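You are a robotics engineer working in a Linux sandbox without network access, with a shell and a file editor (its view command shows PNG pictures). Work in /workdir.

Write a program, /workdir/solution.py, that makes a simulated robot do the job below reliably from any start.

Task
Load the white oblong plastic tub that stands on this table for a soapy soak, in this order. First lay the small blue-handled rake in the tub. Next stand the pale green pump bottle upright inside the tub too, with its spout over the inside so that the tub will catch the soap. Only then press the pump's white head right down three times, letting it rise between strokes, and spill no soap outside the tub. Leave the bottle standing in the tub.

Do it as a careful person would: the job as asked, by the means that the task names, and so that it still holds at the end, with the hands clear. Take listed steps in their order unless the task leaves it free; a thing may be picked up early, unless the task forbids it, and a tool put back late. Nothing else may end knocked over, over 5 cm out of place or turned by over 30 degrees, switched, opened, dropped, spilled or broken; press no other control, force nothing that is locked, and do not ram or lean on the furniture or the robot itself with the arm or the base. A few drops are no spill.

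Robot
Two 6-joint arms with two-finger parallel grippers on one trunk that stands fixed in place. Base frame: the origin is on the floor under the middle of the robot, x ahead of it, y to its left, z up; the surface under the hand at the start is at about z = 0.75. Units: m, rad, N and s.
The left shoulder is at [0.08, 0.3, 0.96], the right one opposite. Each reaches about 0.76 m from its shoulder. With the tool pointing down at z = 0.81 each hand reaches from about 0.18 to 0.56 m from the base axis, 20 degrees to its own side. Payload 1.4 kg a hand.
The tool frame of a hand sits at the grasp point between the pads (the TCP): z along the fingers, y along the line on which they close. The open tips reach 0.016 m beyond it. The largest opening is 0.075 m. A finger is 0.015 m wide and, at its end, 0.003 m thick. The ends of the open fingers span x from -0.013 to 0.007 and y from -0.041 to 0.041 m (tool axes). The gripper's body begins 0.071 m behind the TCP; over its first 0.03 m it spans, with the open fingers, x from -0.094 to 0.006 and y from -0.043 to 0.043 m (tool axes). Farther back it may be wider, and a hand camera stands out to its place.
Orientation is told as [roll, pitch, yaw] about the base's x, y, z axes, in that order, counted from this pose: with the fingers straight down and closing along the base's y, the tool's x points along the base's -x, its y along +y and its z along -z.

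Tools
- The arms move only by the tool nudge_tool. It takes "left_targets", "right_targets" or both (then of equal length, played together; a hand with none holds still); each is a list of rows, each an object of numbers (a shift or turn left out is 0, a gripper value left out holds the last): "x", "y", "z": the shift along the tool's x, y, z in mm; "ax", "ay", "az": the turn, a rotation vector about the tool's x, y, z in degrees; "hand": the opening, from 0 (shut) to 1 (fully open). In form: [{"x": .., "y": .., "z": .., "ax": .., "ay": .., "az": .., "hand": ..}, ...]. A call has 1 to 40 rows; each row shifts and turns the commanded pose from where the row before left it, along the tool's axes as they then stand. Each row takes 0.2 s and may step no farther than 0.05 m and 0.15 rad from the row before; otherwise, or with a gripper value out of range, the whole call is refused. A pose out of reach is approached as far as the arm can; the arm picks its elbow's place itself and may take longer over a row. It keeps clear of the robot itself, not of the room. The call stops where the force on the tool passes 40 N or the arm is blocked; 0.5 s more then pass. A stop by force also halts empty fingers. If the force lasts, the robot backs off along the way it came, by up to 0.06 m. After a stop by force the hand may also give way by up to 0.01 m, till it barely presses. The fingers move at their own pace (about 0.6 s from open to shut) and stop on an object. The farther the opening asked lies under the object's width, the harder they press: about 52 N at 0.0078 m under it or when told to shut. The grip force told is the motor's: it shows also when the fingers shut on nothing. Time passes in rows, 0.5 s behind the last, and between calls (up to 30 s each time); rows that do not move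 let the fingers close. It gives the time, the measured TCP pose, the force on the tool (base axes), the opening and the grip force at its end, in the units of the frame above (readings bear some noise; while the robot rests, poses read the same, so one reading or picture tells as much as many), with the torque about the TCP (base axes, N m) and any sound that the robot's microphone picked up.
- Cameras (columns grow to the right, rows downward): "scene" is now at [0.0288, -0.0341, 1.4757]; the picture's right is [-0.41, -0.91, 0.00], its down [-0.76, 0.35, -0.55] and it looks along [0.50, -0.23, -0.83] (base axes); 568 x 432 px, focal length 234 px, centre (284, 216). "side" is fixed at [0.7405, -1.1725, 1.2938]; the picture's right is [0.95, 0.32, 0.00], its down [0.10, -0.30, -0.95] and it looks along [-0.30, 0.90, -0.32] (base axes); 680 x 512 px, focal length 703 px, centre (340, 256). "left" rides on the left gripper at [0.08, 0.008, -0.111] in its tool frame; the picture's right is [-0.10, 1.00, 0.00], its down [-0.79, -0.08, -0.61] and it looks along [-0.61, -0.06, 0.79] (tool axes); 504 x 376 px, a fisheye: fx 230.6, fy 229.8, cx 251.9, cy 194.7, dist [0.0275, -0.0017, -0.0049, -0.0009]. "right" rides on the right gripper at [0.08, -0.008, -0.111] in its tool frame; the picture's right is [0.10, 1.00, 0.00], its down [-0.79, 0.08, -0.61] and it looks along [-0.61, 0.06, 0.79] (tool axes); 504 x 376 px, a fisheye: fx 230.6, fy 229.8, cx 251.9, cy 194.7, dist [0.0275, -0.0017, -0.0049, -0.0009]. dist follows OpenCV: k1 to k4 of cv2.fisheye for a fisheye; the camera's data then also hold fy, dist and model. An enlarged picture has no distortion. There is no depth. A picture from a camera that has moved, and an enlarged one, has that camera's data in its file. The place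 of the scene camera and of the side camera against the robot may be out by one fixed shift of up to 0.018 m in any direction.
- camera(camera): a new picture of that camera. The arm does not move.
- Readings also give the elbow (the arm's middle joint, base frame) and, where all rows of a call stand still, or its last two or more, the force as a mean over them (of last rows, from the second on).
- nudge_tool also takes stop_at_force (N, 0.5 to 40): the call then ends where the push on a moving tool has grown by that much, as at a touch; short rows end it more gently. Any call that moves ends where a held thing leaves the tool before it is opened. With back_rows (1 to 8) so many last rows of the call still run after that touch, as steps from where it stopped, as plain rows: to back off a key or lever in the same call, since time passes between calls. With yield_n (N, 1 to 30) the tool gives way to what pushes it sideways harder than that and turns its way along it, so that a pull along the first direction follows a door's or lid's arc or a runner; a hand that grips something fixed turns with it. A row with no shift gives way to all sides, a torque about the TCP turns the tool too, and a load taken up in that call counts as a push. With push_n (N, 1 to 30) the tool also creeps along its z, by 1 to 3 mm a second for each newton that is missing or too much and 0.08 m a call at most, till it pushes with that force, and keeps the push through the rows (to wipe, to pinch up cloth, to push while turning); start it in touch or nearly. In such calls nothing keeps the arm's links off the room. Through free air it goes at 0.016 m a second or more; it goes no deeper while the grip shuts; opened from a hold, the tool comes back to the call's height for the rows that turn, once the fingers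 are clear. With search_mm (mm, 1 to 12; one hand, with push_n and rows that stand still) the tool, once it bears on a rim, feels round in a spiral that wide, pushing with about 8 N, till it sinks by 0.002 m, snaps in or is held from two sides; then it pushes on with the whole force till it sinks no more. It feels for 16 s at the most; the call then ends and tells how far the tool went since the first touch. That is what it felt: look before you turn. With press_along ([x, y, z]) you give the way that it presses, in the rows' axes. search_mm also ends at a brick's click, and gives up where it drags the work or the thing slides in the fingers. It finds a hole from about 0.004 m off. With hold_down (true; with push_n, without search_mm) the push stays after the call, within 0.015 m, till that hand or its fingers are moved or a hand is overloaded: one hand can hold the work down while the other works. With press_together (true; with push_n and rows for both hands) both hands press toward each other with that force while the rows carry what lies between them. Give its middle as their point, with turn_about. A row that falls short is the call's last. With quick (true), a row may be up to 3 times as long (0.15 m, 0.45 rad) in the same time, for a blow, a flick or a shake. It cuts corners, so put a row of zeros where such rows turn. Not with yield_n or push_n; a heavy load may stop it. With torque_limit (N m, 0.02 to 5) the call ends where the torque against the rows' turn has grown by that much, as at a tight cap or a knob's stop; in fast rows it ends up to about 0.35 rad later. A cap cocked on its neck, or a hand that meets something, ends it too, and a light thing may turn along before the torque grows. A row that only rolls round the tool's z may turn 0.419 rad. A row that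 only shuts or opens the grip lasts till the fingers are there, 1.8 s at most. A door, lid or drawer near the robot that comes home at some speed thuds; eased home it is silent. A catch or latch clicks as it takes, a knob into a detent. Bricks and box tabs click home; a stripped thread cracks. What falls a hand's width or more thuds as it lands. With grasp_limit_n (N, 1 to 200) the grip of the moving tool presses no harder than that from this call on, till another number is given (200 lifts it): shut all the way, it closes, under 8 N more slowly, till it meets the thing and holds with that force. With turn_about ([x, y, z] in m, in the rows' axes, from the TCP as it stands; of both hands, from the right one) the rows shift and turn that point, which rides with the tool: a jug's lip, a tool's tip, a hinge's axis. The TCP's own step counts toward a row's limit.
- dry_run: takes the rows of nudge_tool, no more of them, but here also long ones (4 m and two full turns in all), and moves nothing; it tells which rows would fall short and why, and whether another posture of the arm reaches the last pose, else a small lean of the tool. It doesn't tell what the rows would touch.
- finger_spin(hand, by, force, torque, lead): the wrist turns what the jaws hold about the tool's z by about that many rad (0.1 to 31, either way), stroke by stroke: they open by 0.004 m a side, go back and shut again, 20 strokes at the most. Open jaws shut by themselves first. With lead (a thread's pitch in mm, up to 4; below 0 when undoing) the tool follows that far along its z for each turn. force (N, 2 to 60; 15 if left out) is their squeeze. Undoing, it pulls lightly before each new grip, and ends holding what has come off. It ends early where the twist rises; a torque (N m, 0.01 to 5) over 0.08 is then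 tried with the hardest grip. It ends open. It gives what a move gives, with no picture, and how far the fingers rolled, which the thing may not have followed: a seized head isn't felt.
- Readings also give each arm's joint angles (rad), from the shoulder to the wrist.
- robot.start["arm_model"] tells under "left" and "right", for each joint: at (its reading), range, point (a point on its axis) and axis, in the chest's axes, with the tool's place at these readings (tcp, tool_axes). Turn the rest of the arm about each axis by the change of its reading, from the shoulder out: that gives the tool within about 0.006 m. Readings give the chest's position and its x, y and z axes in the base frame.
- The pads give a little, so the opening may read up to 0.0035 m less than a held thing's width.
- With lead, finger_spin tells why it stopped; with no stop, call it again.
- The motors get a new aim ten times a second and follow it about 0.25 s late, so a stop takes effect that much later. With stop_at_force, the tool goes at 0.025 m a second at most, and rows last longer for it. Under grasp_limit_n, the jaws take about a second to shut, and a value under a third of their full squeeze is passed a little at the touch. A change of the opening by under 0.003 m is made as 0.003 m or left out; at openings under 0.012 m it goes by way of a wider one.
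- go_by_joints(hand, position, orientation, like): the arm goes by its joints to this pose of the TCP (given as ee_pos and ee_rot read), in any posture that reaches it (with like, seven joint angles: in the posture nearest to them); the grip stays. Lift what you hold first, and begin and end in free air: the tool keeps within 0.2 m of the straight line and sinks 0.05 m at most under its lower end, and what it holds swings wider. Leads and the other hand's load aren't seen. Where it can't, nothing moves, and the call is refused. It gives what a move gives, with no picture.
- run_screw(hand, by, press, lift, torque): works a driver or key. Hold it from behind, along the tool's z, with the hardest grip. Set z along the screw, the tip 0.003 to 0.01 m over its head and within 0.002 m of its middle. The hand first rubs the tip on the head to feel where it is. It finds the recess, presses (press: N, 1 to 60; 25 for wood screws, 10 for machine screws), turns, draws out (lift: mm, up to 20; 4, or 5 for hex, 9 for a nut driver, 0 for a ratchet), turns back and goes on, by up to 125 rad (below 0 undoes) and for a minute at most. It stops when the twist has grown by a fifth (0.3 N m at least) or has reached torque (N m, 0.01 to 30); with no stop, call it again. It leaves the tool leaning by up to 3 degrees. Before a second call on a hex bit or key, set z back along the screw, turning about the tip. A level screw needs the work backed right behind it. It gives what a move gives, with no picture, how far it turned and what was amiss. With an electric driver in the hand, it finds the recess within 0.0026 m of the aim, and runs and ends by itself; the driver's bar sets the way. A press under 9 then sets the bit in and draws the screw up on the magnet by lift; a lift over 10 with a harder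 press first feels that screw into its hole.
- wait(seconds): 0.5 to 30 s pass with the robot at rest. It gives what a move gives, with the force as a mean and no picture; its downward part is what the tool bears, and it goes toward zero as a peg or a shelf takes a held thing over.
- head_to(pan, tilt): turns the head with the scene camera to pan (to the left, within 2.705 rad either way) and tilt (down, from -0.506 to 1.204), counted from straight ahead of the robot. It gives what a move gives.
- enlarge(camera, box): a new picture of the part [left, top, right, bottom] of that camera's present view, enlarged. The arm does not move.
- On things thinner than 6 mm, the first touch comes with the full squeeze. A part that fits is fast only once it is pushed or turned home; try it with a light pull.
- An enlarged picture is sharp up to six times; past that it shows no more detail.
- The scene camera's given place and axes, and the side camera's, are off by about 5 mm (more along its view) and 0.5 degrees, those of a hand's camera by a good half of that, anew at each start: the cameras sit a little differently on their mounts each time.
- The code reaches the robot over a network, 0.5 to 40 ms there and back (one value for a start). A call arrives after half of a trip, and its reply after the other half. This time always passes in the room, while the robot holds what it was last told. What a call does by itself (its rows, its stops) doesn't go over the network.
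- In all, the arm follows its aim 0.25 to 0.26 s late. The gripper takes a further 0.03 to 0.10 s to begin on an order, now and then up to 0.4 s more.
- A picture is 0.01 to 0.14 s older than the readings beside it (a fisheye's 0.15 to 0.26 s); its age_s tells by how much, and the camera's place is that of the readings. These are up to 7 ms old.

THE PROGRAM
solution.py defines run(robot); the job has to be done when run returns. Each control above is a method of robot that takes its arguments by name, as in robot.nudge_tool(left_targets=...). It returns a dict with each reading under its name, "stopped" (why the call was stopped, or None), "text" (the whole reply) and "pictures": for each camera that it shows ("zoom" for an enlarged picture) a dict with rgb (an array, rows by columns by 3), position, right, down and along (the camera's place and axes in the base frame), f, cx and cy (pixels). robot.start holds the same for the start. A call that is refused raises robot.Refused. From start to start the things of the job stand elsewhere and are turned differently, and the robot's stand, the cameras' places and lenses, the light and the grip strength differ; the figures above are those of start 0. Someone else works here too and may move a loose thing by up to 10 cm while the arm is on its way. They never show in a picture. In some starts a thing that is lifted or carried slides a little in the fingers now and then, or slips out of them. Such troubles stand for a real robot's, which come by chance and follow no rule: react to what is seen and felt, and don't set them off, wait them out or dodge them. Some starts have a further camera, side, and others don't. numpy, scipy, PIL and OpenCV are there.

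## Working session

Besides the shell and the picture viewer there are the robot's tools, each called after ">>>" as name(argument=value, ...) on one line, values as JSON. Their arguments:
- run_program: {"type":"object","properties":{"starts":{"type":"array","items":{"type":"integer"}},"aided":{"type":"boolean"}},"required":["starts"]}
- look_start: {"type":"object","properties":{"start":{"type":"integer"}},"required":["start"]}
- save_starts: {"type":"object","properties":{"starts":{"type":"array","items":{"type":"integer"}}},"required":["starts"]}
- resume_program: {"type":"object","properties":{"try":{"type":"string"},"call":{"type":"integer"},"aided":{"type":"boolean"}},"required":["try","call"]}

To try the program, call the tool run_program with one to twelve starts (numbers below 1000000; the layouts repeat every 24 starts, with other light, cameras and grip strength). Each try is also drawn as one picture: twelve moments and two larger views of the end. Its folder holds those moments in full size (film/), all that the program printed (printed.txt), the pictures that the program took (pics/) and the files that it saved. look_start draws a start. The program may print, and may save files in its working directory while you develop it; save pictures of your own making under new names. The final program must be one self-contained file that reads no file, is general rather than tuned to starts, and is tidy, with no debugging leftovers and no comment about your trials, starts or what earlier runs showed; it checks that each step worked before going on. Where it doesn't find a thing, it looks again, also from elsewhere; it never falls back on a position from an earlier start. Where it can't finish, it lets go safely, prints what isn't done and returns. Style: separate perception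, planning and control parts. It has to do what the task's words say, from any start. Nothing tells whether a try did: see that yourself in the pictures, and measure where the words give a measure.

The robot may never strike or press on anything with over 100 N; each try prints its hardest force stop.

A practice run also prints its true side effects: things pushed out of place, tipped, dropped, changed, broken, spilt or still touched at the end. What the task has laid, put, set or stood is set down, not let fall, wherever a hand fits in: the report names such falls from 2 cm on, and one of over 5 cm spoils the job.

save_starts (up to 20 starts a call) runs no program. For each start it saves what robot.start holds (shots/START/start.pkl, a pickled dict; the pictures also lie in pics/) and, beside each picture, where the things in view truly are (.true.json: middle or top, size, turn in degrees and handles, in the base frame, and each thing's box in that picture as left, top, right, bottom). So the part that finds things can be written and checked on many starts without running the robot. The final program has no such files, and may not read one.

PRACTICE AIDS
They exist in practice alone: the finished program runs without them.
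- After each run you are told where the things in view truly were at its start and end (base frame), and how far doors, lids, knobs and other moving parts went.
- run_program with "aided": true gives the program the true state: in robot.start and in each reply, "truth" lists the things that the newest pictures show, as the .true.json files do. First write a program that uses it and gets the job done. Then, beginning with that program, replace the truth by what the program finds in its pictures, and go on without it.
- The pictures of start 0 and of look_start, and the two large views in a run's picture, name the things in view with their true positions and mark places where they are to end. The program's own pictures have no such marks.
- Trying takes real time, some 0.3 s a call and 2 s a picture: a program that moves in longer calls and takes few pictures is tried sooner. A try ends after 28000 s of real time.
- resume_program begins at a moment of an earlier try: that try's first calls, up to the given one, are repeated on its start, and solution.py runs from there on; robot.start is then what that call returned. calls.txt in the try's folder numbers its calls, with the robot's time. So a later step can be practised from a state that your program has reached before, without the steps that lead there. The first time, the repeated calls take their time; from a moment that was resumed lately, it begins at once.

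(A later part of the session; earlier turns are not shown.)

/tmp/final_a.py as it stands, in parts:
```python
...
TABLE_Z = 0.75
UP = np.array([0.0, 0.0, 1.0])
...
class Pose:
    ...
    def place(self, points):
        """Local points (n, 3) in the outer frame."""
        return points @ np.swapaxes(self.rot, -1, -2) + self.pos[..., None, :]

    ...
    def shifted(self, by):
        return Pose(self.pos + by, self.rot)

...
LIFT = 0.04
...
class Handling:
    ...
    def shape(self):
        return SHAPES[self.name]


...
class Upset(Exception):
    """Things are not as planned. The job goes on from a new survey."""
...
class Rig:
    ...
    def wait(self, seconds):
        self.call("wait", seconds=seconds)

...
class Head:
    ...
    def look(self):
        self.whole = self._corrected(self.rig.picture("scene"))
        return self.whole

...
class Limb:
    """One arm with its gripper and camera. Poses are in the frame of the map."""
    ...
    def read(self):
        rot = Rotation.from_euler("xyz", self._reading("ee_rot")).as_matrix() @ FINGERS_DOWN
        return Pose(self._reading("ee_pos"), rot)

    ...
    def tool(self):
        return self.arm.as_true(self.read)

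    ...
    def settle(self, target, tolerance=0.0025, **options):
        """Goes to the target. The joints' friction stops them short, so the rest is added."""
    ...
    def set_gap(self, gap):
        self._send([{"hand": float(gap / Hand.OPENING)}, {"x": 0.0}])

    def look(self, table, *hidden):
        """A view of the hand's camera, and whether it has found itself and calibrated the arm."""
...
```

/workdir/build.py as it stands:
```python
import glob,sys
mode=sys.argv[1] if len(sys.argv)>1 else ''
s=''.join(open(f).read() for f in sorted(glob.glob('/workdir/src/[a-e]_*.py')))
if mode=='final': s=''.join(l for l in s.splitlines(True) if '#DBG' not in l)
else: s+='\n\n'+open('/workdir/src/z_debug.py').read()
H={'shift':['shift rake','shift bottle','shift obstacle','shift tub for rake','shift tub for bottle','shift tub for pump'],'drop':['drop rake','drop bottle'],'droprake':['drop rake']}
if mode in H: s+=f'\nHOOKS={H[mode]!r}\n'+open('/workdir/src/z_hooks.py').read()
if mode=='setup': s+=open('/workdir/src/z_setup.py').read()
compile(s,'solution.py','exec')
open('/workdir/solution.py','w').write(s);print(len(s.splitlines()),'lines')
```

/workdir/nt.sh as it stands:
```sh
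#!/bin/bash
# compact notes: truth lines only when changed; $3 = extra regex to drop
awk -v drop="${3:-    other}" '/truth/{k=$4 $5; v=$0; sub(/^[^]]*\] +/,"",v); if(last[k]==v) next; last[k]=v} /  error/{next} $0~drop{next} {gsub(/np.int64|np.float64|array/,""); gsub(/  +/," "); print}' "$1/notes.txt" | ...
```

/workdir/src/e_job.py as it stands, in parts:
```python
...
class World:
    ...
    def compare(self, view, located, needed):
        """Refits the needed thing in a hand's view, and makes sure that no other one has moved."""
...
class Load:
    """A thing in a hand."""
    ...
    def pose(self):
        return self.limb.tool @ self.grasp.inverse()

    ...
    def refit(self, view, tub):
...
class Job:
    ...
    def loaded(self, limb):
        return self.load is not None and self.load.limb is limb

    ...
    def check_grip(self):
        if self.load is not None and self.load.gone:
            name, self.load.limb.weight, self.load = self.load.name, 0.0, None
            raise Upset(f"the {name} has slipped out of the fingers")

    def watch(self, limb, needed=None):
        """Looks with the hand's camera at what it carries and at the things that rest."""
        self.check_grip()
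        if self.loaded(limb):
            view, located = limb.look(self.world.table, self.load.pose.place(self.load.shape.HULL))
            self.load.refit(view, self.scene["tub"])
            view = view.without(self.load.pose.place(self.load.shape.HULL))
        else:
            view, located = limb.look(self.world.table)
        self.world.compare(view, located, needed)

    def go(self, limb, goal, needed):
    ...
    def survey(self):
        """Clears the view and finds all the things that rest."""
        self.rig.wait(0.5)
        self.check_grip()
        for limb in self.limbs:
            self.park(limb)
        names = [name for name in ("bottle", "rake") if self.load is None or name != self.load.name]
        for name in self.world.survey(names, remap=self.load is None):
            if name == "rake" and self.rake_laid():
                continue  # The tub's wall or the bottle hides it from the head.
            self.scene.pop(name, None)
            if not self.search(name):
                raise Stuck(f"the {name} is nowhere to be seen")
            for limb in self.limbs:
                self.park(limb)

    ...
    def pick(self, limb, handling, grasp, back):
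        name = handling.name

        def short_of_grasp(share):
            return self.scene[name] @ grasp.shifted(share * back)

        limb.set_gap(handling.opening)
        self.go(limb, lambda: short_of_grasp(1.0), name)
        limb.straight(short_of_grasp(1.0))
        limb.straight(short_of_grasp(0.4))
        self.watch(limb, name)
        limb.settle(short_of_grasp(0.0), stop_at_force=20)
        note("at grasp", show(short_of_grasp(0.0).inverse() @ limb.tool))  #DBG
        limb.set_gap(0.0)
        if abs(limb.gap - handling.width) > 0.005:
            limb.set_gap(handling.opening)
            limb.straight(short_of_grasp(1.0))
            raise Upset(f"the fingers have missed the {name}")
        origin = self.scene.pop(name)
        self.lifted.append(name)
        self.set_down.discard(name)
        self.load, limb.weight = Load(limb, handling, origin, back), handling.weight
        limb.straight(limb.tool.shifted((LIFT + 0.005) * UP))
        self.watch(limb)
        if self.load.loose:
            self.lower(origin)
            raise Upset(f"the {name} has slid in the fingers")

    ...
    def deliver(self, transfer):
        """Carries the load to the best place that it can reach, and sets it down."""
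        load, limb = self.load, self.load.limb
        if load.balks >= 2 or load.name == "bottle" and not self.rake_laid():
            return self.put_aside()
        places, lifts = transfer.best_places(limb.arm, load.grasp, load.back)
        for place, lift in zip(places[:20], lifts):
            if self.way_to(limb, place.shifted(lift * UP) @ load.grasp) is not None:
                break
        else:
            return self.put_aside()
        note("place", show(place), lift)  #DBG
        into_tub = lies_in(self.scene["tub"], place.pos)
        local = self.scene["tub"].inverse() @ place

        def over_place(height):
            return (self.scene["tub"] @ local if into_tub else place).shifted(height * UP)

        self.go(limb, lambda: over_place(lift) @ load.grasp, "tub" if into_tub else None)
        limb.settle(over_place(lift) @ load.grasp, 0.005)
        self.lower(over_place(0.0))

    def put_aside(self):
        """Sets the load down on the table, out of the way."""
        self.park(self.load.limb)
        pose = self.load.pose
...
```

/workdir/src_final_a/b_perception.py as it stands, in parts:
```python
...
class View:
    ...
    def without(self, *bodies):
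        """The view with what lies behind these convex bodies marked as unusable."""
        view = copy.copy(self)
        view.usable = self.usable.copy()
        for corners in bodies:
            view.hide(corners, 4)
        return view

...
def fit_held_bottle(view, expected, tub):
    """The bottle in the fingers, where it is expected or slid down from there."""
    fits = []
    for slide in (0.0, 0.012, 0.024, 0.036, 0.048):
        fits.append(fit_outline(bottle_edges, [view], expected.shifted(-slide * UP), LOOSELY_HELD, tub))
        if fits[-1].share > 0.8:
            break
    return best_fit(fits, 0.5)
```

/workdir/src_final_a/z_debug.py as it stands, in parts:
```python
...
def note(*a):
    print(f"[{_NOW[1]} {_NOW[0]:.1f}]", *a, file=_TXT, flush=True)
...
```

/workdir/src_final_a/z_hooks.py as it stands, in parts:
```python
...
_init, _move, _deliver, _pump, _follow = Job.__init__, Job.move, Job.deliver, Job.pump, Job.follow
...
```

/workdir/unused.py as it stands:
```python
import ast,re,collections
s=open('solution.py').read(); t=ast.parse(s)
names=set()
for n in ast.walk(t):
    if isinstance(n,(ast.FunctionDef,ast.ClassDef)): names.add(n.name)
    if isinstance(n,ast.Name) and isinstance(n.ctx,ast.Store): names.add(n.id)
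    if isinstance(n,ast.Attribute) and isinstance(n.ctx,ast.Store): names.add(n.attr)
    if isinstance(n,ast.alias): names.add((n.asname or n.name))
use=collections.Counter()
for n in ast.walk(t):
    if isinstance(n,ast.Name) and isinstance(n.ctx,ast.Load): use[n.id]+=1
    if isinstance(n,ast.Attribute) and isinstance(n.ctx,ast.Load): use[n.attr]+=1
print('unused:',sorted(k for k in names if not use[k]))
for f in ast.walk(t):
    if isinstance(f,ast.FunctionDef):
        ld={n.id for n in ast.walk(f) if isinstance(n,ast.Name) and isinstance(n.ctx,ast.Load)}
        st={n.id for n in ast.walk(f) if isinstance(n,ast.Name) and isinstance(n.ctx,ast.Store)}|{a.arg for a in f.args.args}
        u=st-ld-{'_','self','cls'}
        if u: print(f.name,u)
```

```bash
cd /workdir && python - <<'E'
def sub(f,a,b,n=1):
    s=open(f).read(); assert s.count(a)==n,(f,a,s.count(a)); open(f,'w').write(s.replace(a,b))
E_='src/e_job.py'
sub(E_,'''    def watch(self, limb, needed=None):
        """Looks with the hand's camera at what it carries and at the things that rest."""
        self.check_grip()
        if self.loaded(limb):
            view, located = limb.look(self.world.table, self.load.pose.place(self.load.shape.HULL))
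            self.load.refit(view, self.scene["tub"])
            view = view.without(self.load.pose.place(self.load.shape.HULL))
        else:
            view, located = limb.look(self.world.table)
        self.world.compare(view, located, needed)
''','''    def look_at_load(self):
        """Refits the load. Returns the hand's view without it, and whether that has found itself."""
        self.check_grip()
        load = self.load
        view, located = load.limb.look(self.world.table, load.pose.place(load.shape.HULL))
        load.refit(view, self.scene["tub"])
        return view.without(load.pose.place(load.shape.HULL)), located

    def watch(self, limb, needed=None):
        """Looks with the hand's camera at what it carries and at the things that rest."""
        view, located = self.look_at_load() if self.loaded(limb) else limb.look(self.world.table)
        self.world.compare(view, located, needed)
''')
sub(E_,'''        self.rig.wait(0.5)
        self.check_grip()
        for limb in self.limbs:
''','''        self.rig.wait(0.5)
        if self.load is not None:
            self.look_at_load()
        for limb in self.limbs:
''')
sub(E_,'''        limb.straight(limb.tool.shifted((LIFT + 0.005) * UP))
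        self.watch(limb)
''','''        with contextlib.suppress(Upset):  # The robot stops if the thing slips; the look tells how far.
            limb.straight(limb.tool.shifted((LIFT + 0.005) * UP))
        self.watch(limb)
''')
sub(E_,'''        limb.settle(over_place(lift) @ load.grasp, 0.005)
''','''        limb.settle(over_place(lift) @ load.grasp, 0.005)
        note("over", (1000 * (load.pose.pos - over_place(lift).pos)).round(1))  #DBG
        if np.linalg.norm((load.pose.pos - over_place(lift).pos)[:2]) > 0.015:
            load.balks += 1
            raise Upset(f"the {load.name} has not come over its place")
''')
sub('src/b_perception.py','(0.0, 0.012, 0.024, 0.036, 0.048)','(0.0, 0.012, 0.024, 0.036, 0.048, 0.06)')
open('src/z_slide.py','w').write('''

# test hook (development only): the fingers change over to the bottle's spout or head, unknown to the job
_S = dict(n=0, stop=False); _straight, _follow, _linit = Limb.straight, Job.follow, Load.__init__
def _regrip(limb, thing, drop):
    start = limb.tool
    w, limb.weight = limb.weight, 0.0
    low = start.shifted(-drop * UP)
    if drop: _straight(limb, low, limb.CREEP)
    limb.set_gap(0.05)
    along = float(np.sign(-start.rot[:, 2] @ thing.rot[:, 0])) > 0
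    new = low.shifted(0.034 * thing.rot[:, 0] + 0.04 * UP) if along else low.shifted(0.036 * UP)
    _straight(limb, new, limb.CREEP); limb.settle(new); limb.set_gap(0.0); limb.weight = w
    if drop: _straight(limb, limb.tool.shifted(0.02 * UP))
    note("HOOK regrip", "spout" if along else "head", limb.gap)
def __init__(self, limb, handling, thing, back):
    _linit(self, limb, handling, thing, back)
    if handling.name == "bottle":
        _S["n"] += 1; _S["thing"] = thing
        if _S["n"] == 1: _S["stop"] = True
def straight(self, *a, **k):
    if _S["stop"]:
        _S["stop"] = False; _regrip(self, _S["thing"], 0.0); raise Upset("hook stop")
    _straight(self, *a, **k)
def follow(self, limb, way):
    if self.loaded(limb) and self.load.name == "bottle" and _S["n"] == 2 and not _S.get("done"):
        _S["done"] = True
        _regrip(limb, _S["thing"], self.load.pose.pos[2] - TABLE_Z)
        raise Upset("hook stop in the carry")
    _follow(self, limb, way)
Load.__init__, Limb.straight, Job.follow = __init__, straight, follow
''')
sub('build.py',"if mode=='setup'","if mode=='slide': s+=open('/workdir/src/z_slide.py').read()\nif mode=='setup'")
E
python build.py slide
```

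```text
2014 lines
```

>>> run_program(starts=[10,15,19], aided=true)

```text
start 10: the program ran to its end; ended at 339 s after 264 calls; force stops 0; side effects: none; picture: runs/029_start10/film.png
truly, at the start (base frame, m): brush-cleaning rake middle [0.431, 0.257, 0.757], turned 150.0 degrees; soaking tub top [0.439, -0.18, 0.753], turned 132.0 degrees; refill pump bottle middle [0.459, 0.034, 0.813], turned 56.0 degrees; refill bottle's pump middle [0.468, 0.028, 0.909], slid to -0.0 (shut 0.0, open 0.013); soaking tub middle [0.439, -0.18, 0.787], turned 132.0 degrees; sponge middle [0.6, 0.4, 0.766]; old toothbrush middle [0.61, 0.165, 0.758], turned -10.0 degrees; lilac hairbrush middle [0.656, 0.31, 0.764], turned 3.0 degrees; top right table drawer middle [0.456, -0.444, 0.619], slid to 0.0 (shut 0.0, open 0.344); top left table drawer middle [0.456, 0.436, 0.619], slid to 0.0 (shut 0.0, open 0.344); mint hairbrush middle [0.726, -0.348, 0.764], turned 6.0 degrees; plastic cup middle [0.755, 0.4, 0.8], turned -90.0 degrees; flat hair tangle middle [0.767, -0.345, 0.782]; pink hairbrush middle [0.729, -0.468, 0.764], turned -5.0 degrees; centre table drawer middle [0.456, -0.005, 0.618], slid to 0.0 (shut 0.0, open 0.344); hair dryer plug middle [0.628, 0.625, 0.791], turned -90.0 degrees
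truly, at the end (base frame, m): brush-cleaning rake middle [0.465, -0.215, 0.761], turned -48.0 degrees; soaking tub top [0.436, -0.183, 0.753], turned 132.0 degrees; refill pump bottle middle [0.387, -0.129, 0.817], turned 54.0 degrees; refill bottle's pump middle [0.396, -0.136, 0.913], slid to -0.0 (shut 0.0, open 0.013); hair dryer plug middle [0.628, 0.625, 0.791], turned -90.0 degrees; sponge middle [0.6, 0.4, 0.766]; top right table drawer middle [0.456, -0.444, 0.619], slid to 0.0 (shut 0.0, open 0.344); soaking tub middle [0.436, -0.183, 0.787], turned 132.0 degrees; top left table drawer middle [0.456, 0.436, 0.619], slid to 0.0 (shut 0.0, open 0.344)
truly, parts that move: refill bottle's pump slides from 0 (shut) to 13 (open) mm: -0 at the start, -0 to 13 on the way, -0 at the end; top right table drawer slides from 0 (shut) to 344 (open) mm: 0 at the start, 0 to 0 on the way, 0 at the end; top left table drawer slides from 0 (shut) to 344 (open) mm: 0 at the start, 0 to 0 on the way, 0 at the end; centre table drawer slides from 0 (shut) to 344 (open) mm: 0 at the start, 0 to 0 on the way, 0 at the end; middle left table drawer slides from 0 (shut) to 344 (open) mm: 0 at the start, 0 to 0 on the way, 0 at the end; middle right table drawer slides from 0 (shut) to 344 (open) mm: 0 at the start, 0 to 0 on the way, 0 at the end; spray bottle trigger turns from 0 (shut) to 20 (open) degrees: -0 at the start, -0 to -0 on the way, -0 at the end
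Looking again: the bottle has slid in the fingers.
Looking again: hook stop in the carry.
Done: rake and bottle are in the tub, and the pump was pressed three times.

start 15: the program ran to its end; ended at 242 s after 185 calls; force stops 0; side effects: none; picture: runs/029_start15/film.png
truly, at the start (base frame, m): brush-cleaning rake middle [0.357, 0.047, 0.757], turned -57.0 degrees; soaking tub top [0.49, -0.155, 0.753], turned -7.0 degrees; refill pump bottle middle [0.509, 0.025, 0.813], turned 91.0 degrees; refill bottle's pump middle [0.52, 0.025, 0.909], slid to -0.0 (shut 0.0, open 0.013); soaking tub middle [0.49, -0.155, 0.787], turned -7.0 degrees; sponge middle [0.65, 0.35, 0.766]; top left table drawer middle [0.506, 0.386, 0.619], slid to 0.0 (shut 0.0, open 0.344); old toothbrush middle [0.66, 0.115, 0.758], turned -10.0 degrees; top right table drawer middle [0.506, -0.494, 0.619], slid to 0.0 (shut 0.0, open 0.344); lilac hairbrush middle [0.706, 0.26, 0.764], turned 3.0 degrees; centre table drawer middle [0.506, -0.055, 0.618], slid to 0.0 (shut 0.0, open 0.344); hair dryer plug middle [0.678, 0.575, 0.791], turned -90.0 degrees; plastic cup middle [0.805, 0.35, 0.8], turned -90.0 degrees; mint hairbrush middle [0.776, -0.398, 0.764], turned 6.0 degrees
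truly, at the end (base frame, m): brush-cleaning rake middle [0.535, -0.163, 0.761], turned -8.0 degrees; refill pump bottle middle [0.42, -0.145, 0.817], turned 82.0 degrees; refill bottle's pump middle [0.431, -0.147, 0.913], slid to -0.0 (shut 0.0, open 0.013); top right table drawer middle [0.506, -0.494, 0.619], slid to 0.0 (shut 0.0, open 0.344); hair dryer plug middle [0.678, 0.575, 0.791], turned -90.0 degrees; top left table drawer middle [0.506, 0.386, 0.619], slid to 0.0 (shut 0.0, open 0.344)
truly, parts that move: refill bottle's pump slides from 0 (shut) to 13 (open) mm: -0 at the start, -0 to 13 on the way, -0 at the end; top left table drawer slides from 0 (shut) to 344 (open) mm: 0 at the start, 0 to 0 on the way, 0 at the end; top right table drawer slides from 0 (shut) to 344 (open) mm: 0 at the start, 0 to 0 on the way, 0 at the end; centre table drawer slides from 0 (shut) to 344 (open) mm: 0 at the start, 0 to 0 on the way, 0 at the end
Looking again: the bottle has slid in the fingers.
Looking again: hook stop in the carry.
Done: rake and bottle are in the tub, and the pump was pressed three times.

start 19: the program ran to its end; ended at 291 s after 221 calls; force stops 0; side effects: none; picture: runs/029_start19/film.png
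truly, at the start (base frame, m): brush-cleaning rake middle [0.351, 0.122, 0.757], turned -22.0 degrees; soaking tub top [0.461, -0.145, 0.753], turned 179.0 degrees; refill pump bottle middle [0.495, 0.03, 0.813], turned -4.0 degrees; refill bottle's pump middle [0.494, 0.019, 0.909], slid to -0.0 (shut 0.0, open 0.013); soaking tub middle [0.461, -0.145, 0.787], turned 179.0 degrees; sponge middle [0.6, 0.4, 0.766]; old toothbrush middle [0.61, 0.165, 0.758], turned -10.0 degrees; lilac hairbrush middle [0.656, 0.31, 0.764], turned 3.0 degrees; top left table drawer middle [0.456, 0.436, 0.619], slid to 0.0 (shut 0.0, open 0.344); top right table drawer middle [0.456, -0.444, 0.619], slid to 0.0 (shut 0.0, open 0.344); mint hairbrush middle [0.726, -0.348, 0.764], turned 6.0 degrees; plastic cup middle [0.755, 0.4, 0.8], turned -90.0 degrees; centre table drawer middle [0.456, -0.005, 0.618], slid to 0.0 (shut 0.0, open 0.344); pink hairbrush middle [0.729, -0.468, 0.764], turned -5.0 degrees; hair dryer plug middle [0.628, 0.625, 0.791], turned -90.0 degrees; round hair tangle middle [0.806, -0.338, 0.782]
truly, at the end (base frame, m): brush-cleaning rake middle [0.506, -0.15, 0.761], turned -2.0 degrees; soaking tub top [0.461, -0.149, 0.753], turned 179.0 degrees; refill pump bottle middle [0.389, -0.148, 0.817], turned 88.0 degrees; refill bottle's pump middle [0.4, -0.148, 0.913], slid to -0.0 (shut 0.0, open 0.013); sponge middle [0.6, 0.4, 0.766]; top right table drawer middle [0.456, -0.444, 0.619], slid to 0.0 (shut 0.0, open 0.344); hair dryer plug middle [0.628, 0.625, 0.791], turned -90.0 degrees; top left table drawer middle [0.456, 0.436, 0.619], slid to 0.0 (shut 0.0, open 0.344); soaking tub middle [0.461, -0.149, 0.787], turned 179.0 degrees
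truly, parts that move: refill bottle's pump slides from 0 (shut) to 13 (open) mm: -0 at the start, -0 to 13 on the way, -0 at the end; top left table drawer slides from 0 (shut) to 344 (open) mm: 0 at the start, 0 to 0 on the way, 0 at the end; top right table drawer slides from 0 (shut) to 344 (open) mm: 0 at the start, 0 to 0 on the way, 0 at the end; centre table drawer slides from 0 (shut) to 344 (open) mm: 0 at the start, 0 to 0 on the way, 0 at the end; spray bottle trigger turns from 0 (shut) to 20 (open) degrees: -0 at the start, -0 to -0 on the way, -0 at the end
Looking again: the bottle has slid in the fingers.
Looking again: hook stop in the carry.
Done: rake and bottle are in the tub, and the pump was pressed three times.
```

```bash
cd /workdir && for s in 10 15 19; do echo == $s; ./nt.sh runs/029_start$s 125 '    other|    way|look |sink|refit|survey|at grasp|truth [gn]' | awk '/HOOK regrip/{p=1} /touch/{p=0} p' | grep -v 'truth bottle.* [012] \[' | awk '/held/{h++; if(h>1&&!k) next} {k=($0~/HOOK|UPSET|over/); print}' | head -26; done; grep -h '] over' runs/029*/notes.txt | tr '\n' ' '
```

```text
== 10
[112 146.4] HOOK regrip head 0.0296
[113 146.4] held ('(0.4398,0.0275,0.7472 y-34.2 t0.5)', (1.0), 114, ([ 2.9, -2.7, -37.5, -0.2, -0.8, -1.4])) gap 0.0296
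[117 151.2] down (0.4456,0.0257,0.7464 y-33.4 t1.4) for (0.4399,0.0295,0.7500 y-32.9 t0.0) [-1.4 2.4 -0.3]
[120 154.7] UPSET the bottle has slid in the fingers
[128 160.8] plan bottle 0.9395847338333655 0 19 (-0.0041,0.0000,0.1261 y180.0 t145.0)
[141 181.7] place (0.3705,-0.1170,0.7540 y-48.2 t0.0) 0.1
[148 193.5] HOOK regrip head 0.0065
[148 193.5] UPSET hook stop in the carry
[150 194.5] held ('(0.4158,0.0378,0.7577 y-33.2 t1.4)', (1.0), 95, ([-14.2, -1. , -39.5, -0.3, -1.7, 1.1])) gap 0.0065
[156 201.6] place (0.3200,0.0300,0.7500 y0.0 t0.0) 0.04
[163 214.6] over [-0.1 0.6 1.1]
[171 224.2] down (0.3217,0.0280,0.7479 y-0.4 t0.6) for (0.3200,0.0300,0.7500 y0.0 t0.0) [-1.8 2.9 -0.7]
[182 234.0] plan bottle 0.10454806216685905 1 16 (-0.0049,0.0000,0.1281 y180.0 t170.0)
[195 254.8] place (0.3686,-0.1348,0.7540 y-36.2 t0.0) 0.1
[201 263.0] over [ 0. -0.9 -1.9]
[203 264.6] held ('(0.3708,-0.1345,0.8018 y-35.7 t1.0)', (0.96), 77, ([ 0.5, 0.4, -0.7, 0. , -0.1, 0.5])) gap 0.0316
[211 274.6] down (0.3690,-0.1352,0.7524 y-36.3 t0.6) for (0.3679,-0.1354,0.7540 y-36.2 t0.0) [-1.7 -1.6 -0.8]
== 15
[71 93.8] HOOK regrip head 0.03
[72 93.8] held ('(0.5098,0.0244,0.7472 y1.0 t0.1)', (0.9), 114, ([ 0.9, 0.6, -40.6, -0.1, -0.2, 0.9])) gap 0.03
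[76 98.9] down (0.5131,0.0243,0.7473 y0.7 t0.9) for (0.5085,0.0230,0.7500 y0.3 t0.0) [-2.3 -2.3 -3.2]
[79 102.2] UPSET the bottle has slid in the fingers
[87 108.9] plan bottle 0.8315833924001406 1 26 (-0.0040,-0.0007,0.1261 y-170.0 t145.0)
[100 130.7] place (0.4163,-0.1462,0.7540 y-8.1 t0.0) 0.1
[107 142.4] HOOK regrip head 0.0282
[107 142.4] UPSET hook stop in the carry
[109 143.5] held ('(0.4967,0.0177,0.7635 y0.9 t1.5)', (0.89), 101, ([ -8.7, -4.6, -40.5, -0.5, -1.1, -0.4])) gap 0.0282
[115 152.2] place (0.4164,-0.1463,0.7540 y-8.1 t0.0) 0.1
[123 165.0] over [-0.9 -0.9 2.2]
[125 166.7] held ('(0.4162,-0.1479,0.8011 y-7.7 t0.5)', (1.0), 104, ([ 0.5, 0.6, -0.1, 0.2, -0.2, 0.1])) gap 0.0282
[133 176.8] down (0.4236,-0.1471,0.7518 y-8.1 t1.3) for (0.4154,-0.1482,0.7540 y-7.8 t0.0) [-1.7 0.3 0. ]
== 19
[70 97.2] HOOK regrip head 0.0299
[70 97.2] resync [ -5.8 5.1 -14.6] 2.5
[71 97.2] held ('(0.4820,0.0310,0.7487 y-94.2 t0.7)', (1.0), 114, ([ 1.7, -1.5, -37.6, -0.1, -0.9, -0.8])) gap 0.0299
[75 102.0] down (0.4822,0.0295,0.7480 y-93.2 t1.0) for (0.4828,0.0328,0.7500 y-93.2 t0.0) [-5.9 2.9 -0.3]
[78 106.3] UPSET the bottle has slid in the fingers
[86 112.8] plan bottle 1.7627180165611085 0 19 (-0.0041,0.0000,0.1261 y180.0 t145.0)
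[99 134.9] resync [ 6.1 -5.2 13.7] 2.6
[100 134.9] truth bottle [0.486, 0.035, 0.845] -5.0 3 [0.779, 0.91]
[100 134.9] place (0.3789,-0.1307,0.7540 y-25.3 t0.0) 0.1
[108 147.3] HOOK regrip head 0.0292
[108 147.3] UPSET hook stop in the carry
[110 148.4] held ('(0.4750,0.0397,0.7695 y-94.8 t0.9)', (1.0), 114, ([ 0.2, 3. , -38.5, 0.9, -1.8, -0.6])) gap 0.0292
[116 155.2] place (0.3450,0.0300,0.7500 y20.0 t0.0) 0.04
[123 168.2] over [ 1.5 -0.2 -0.6]
[131 177.8] down (0.3470,0.0304,0.7453 y19.5 t0.7) for (0.3450,0.0300,0.7500 y20.0 t0.0) [-0.3 0.7 -2. ]
[142 187.3] plan bottle 0.06253289535255607 1 16 (-0.0049,0.0000,0.1281 y180.0 t170.0)
[155 208.0] place (0.3786,-0.1440,0.7540 y-1.3 t0.0) 0.1
[161 216.2] over [-2.5 -1.5 -4.5]
[163 218.0] held ('(0.3791,-0.1450,0.8016 y-1.1 t0.5)', (0.99), 77, ([ 0.3, 0.5, -0.3, 0.2, 0.1, 0.2])) gap 0.0315
[171 228.2] down (0.3798,-0.1447,0.7532 y-1.2 t0.6) for (0.3785,-0.1448,0.7540 y-1.3 t0.0) [-2.3 -1.1 -2.1]
[31 40.6] over [ 1.1 -2.1  1.1] [72 97.9] over [-0.2 -0.1  0.6] [163 214.6] over [-0.1  0.6  1.1] [201 263.0] over [ 0.  -0.9 -1.9] [33 45.1] over [ 0.1 -0.7 -0.6] [123 165.0] over [-0.9 -0.9  2.2] [33 48.4] over [-0.3  3.4  0.7] [123 168.2] over [ 1.5 -0.2 -0.6] [161 216.2] over [-2.5 -1.5 -4.5] 
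```

```bash
cd /workdir && python build.py final && python unused.py && awk 'length>104{print FILENAME":"FNR": "length}' solution.py; grep -c 'DBG\|note(\|HOOK\|truth' solution.py; cp solution.py /tmp/final_b.py; rm -rf src_final_b; cp -r src src_final_b; md5sum solution.py
```

```text
1930 lines
unused: ['_', '__getitem__', '__init__', '__len__', '__matmul__', 'run']
tub_edges {'tub'}
0
7c9e70679eba737987c4d1b8efc559c2  solution.py
```

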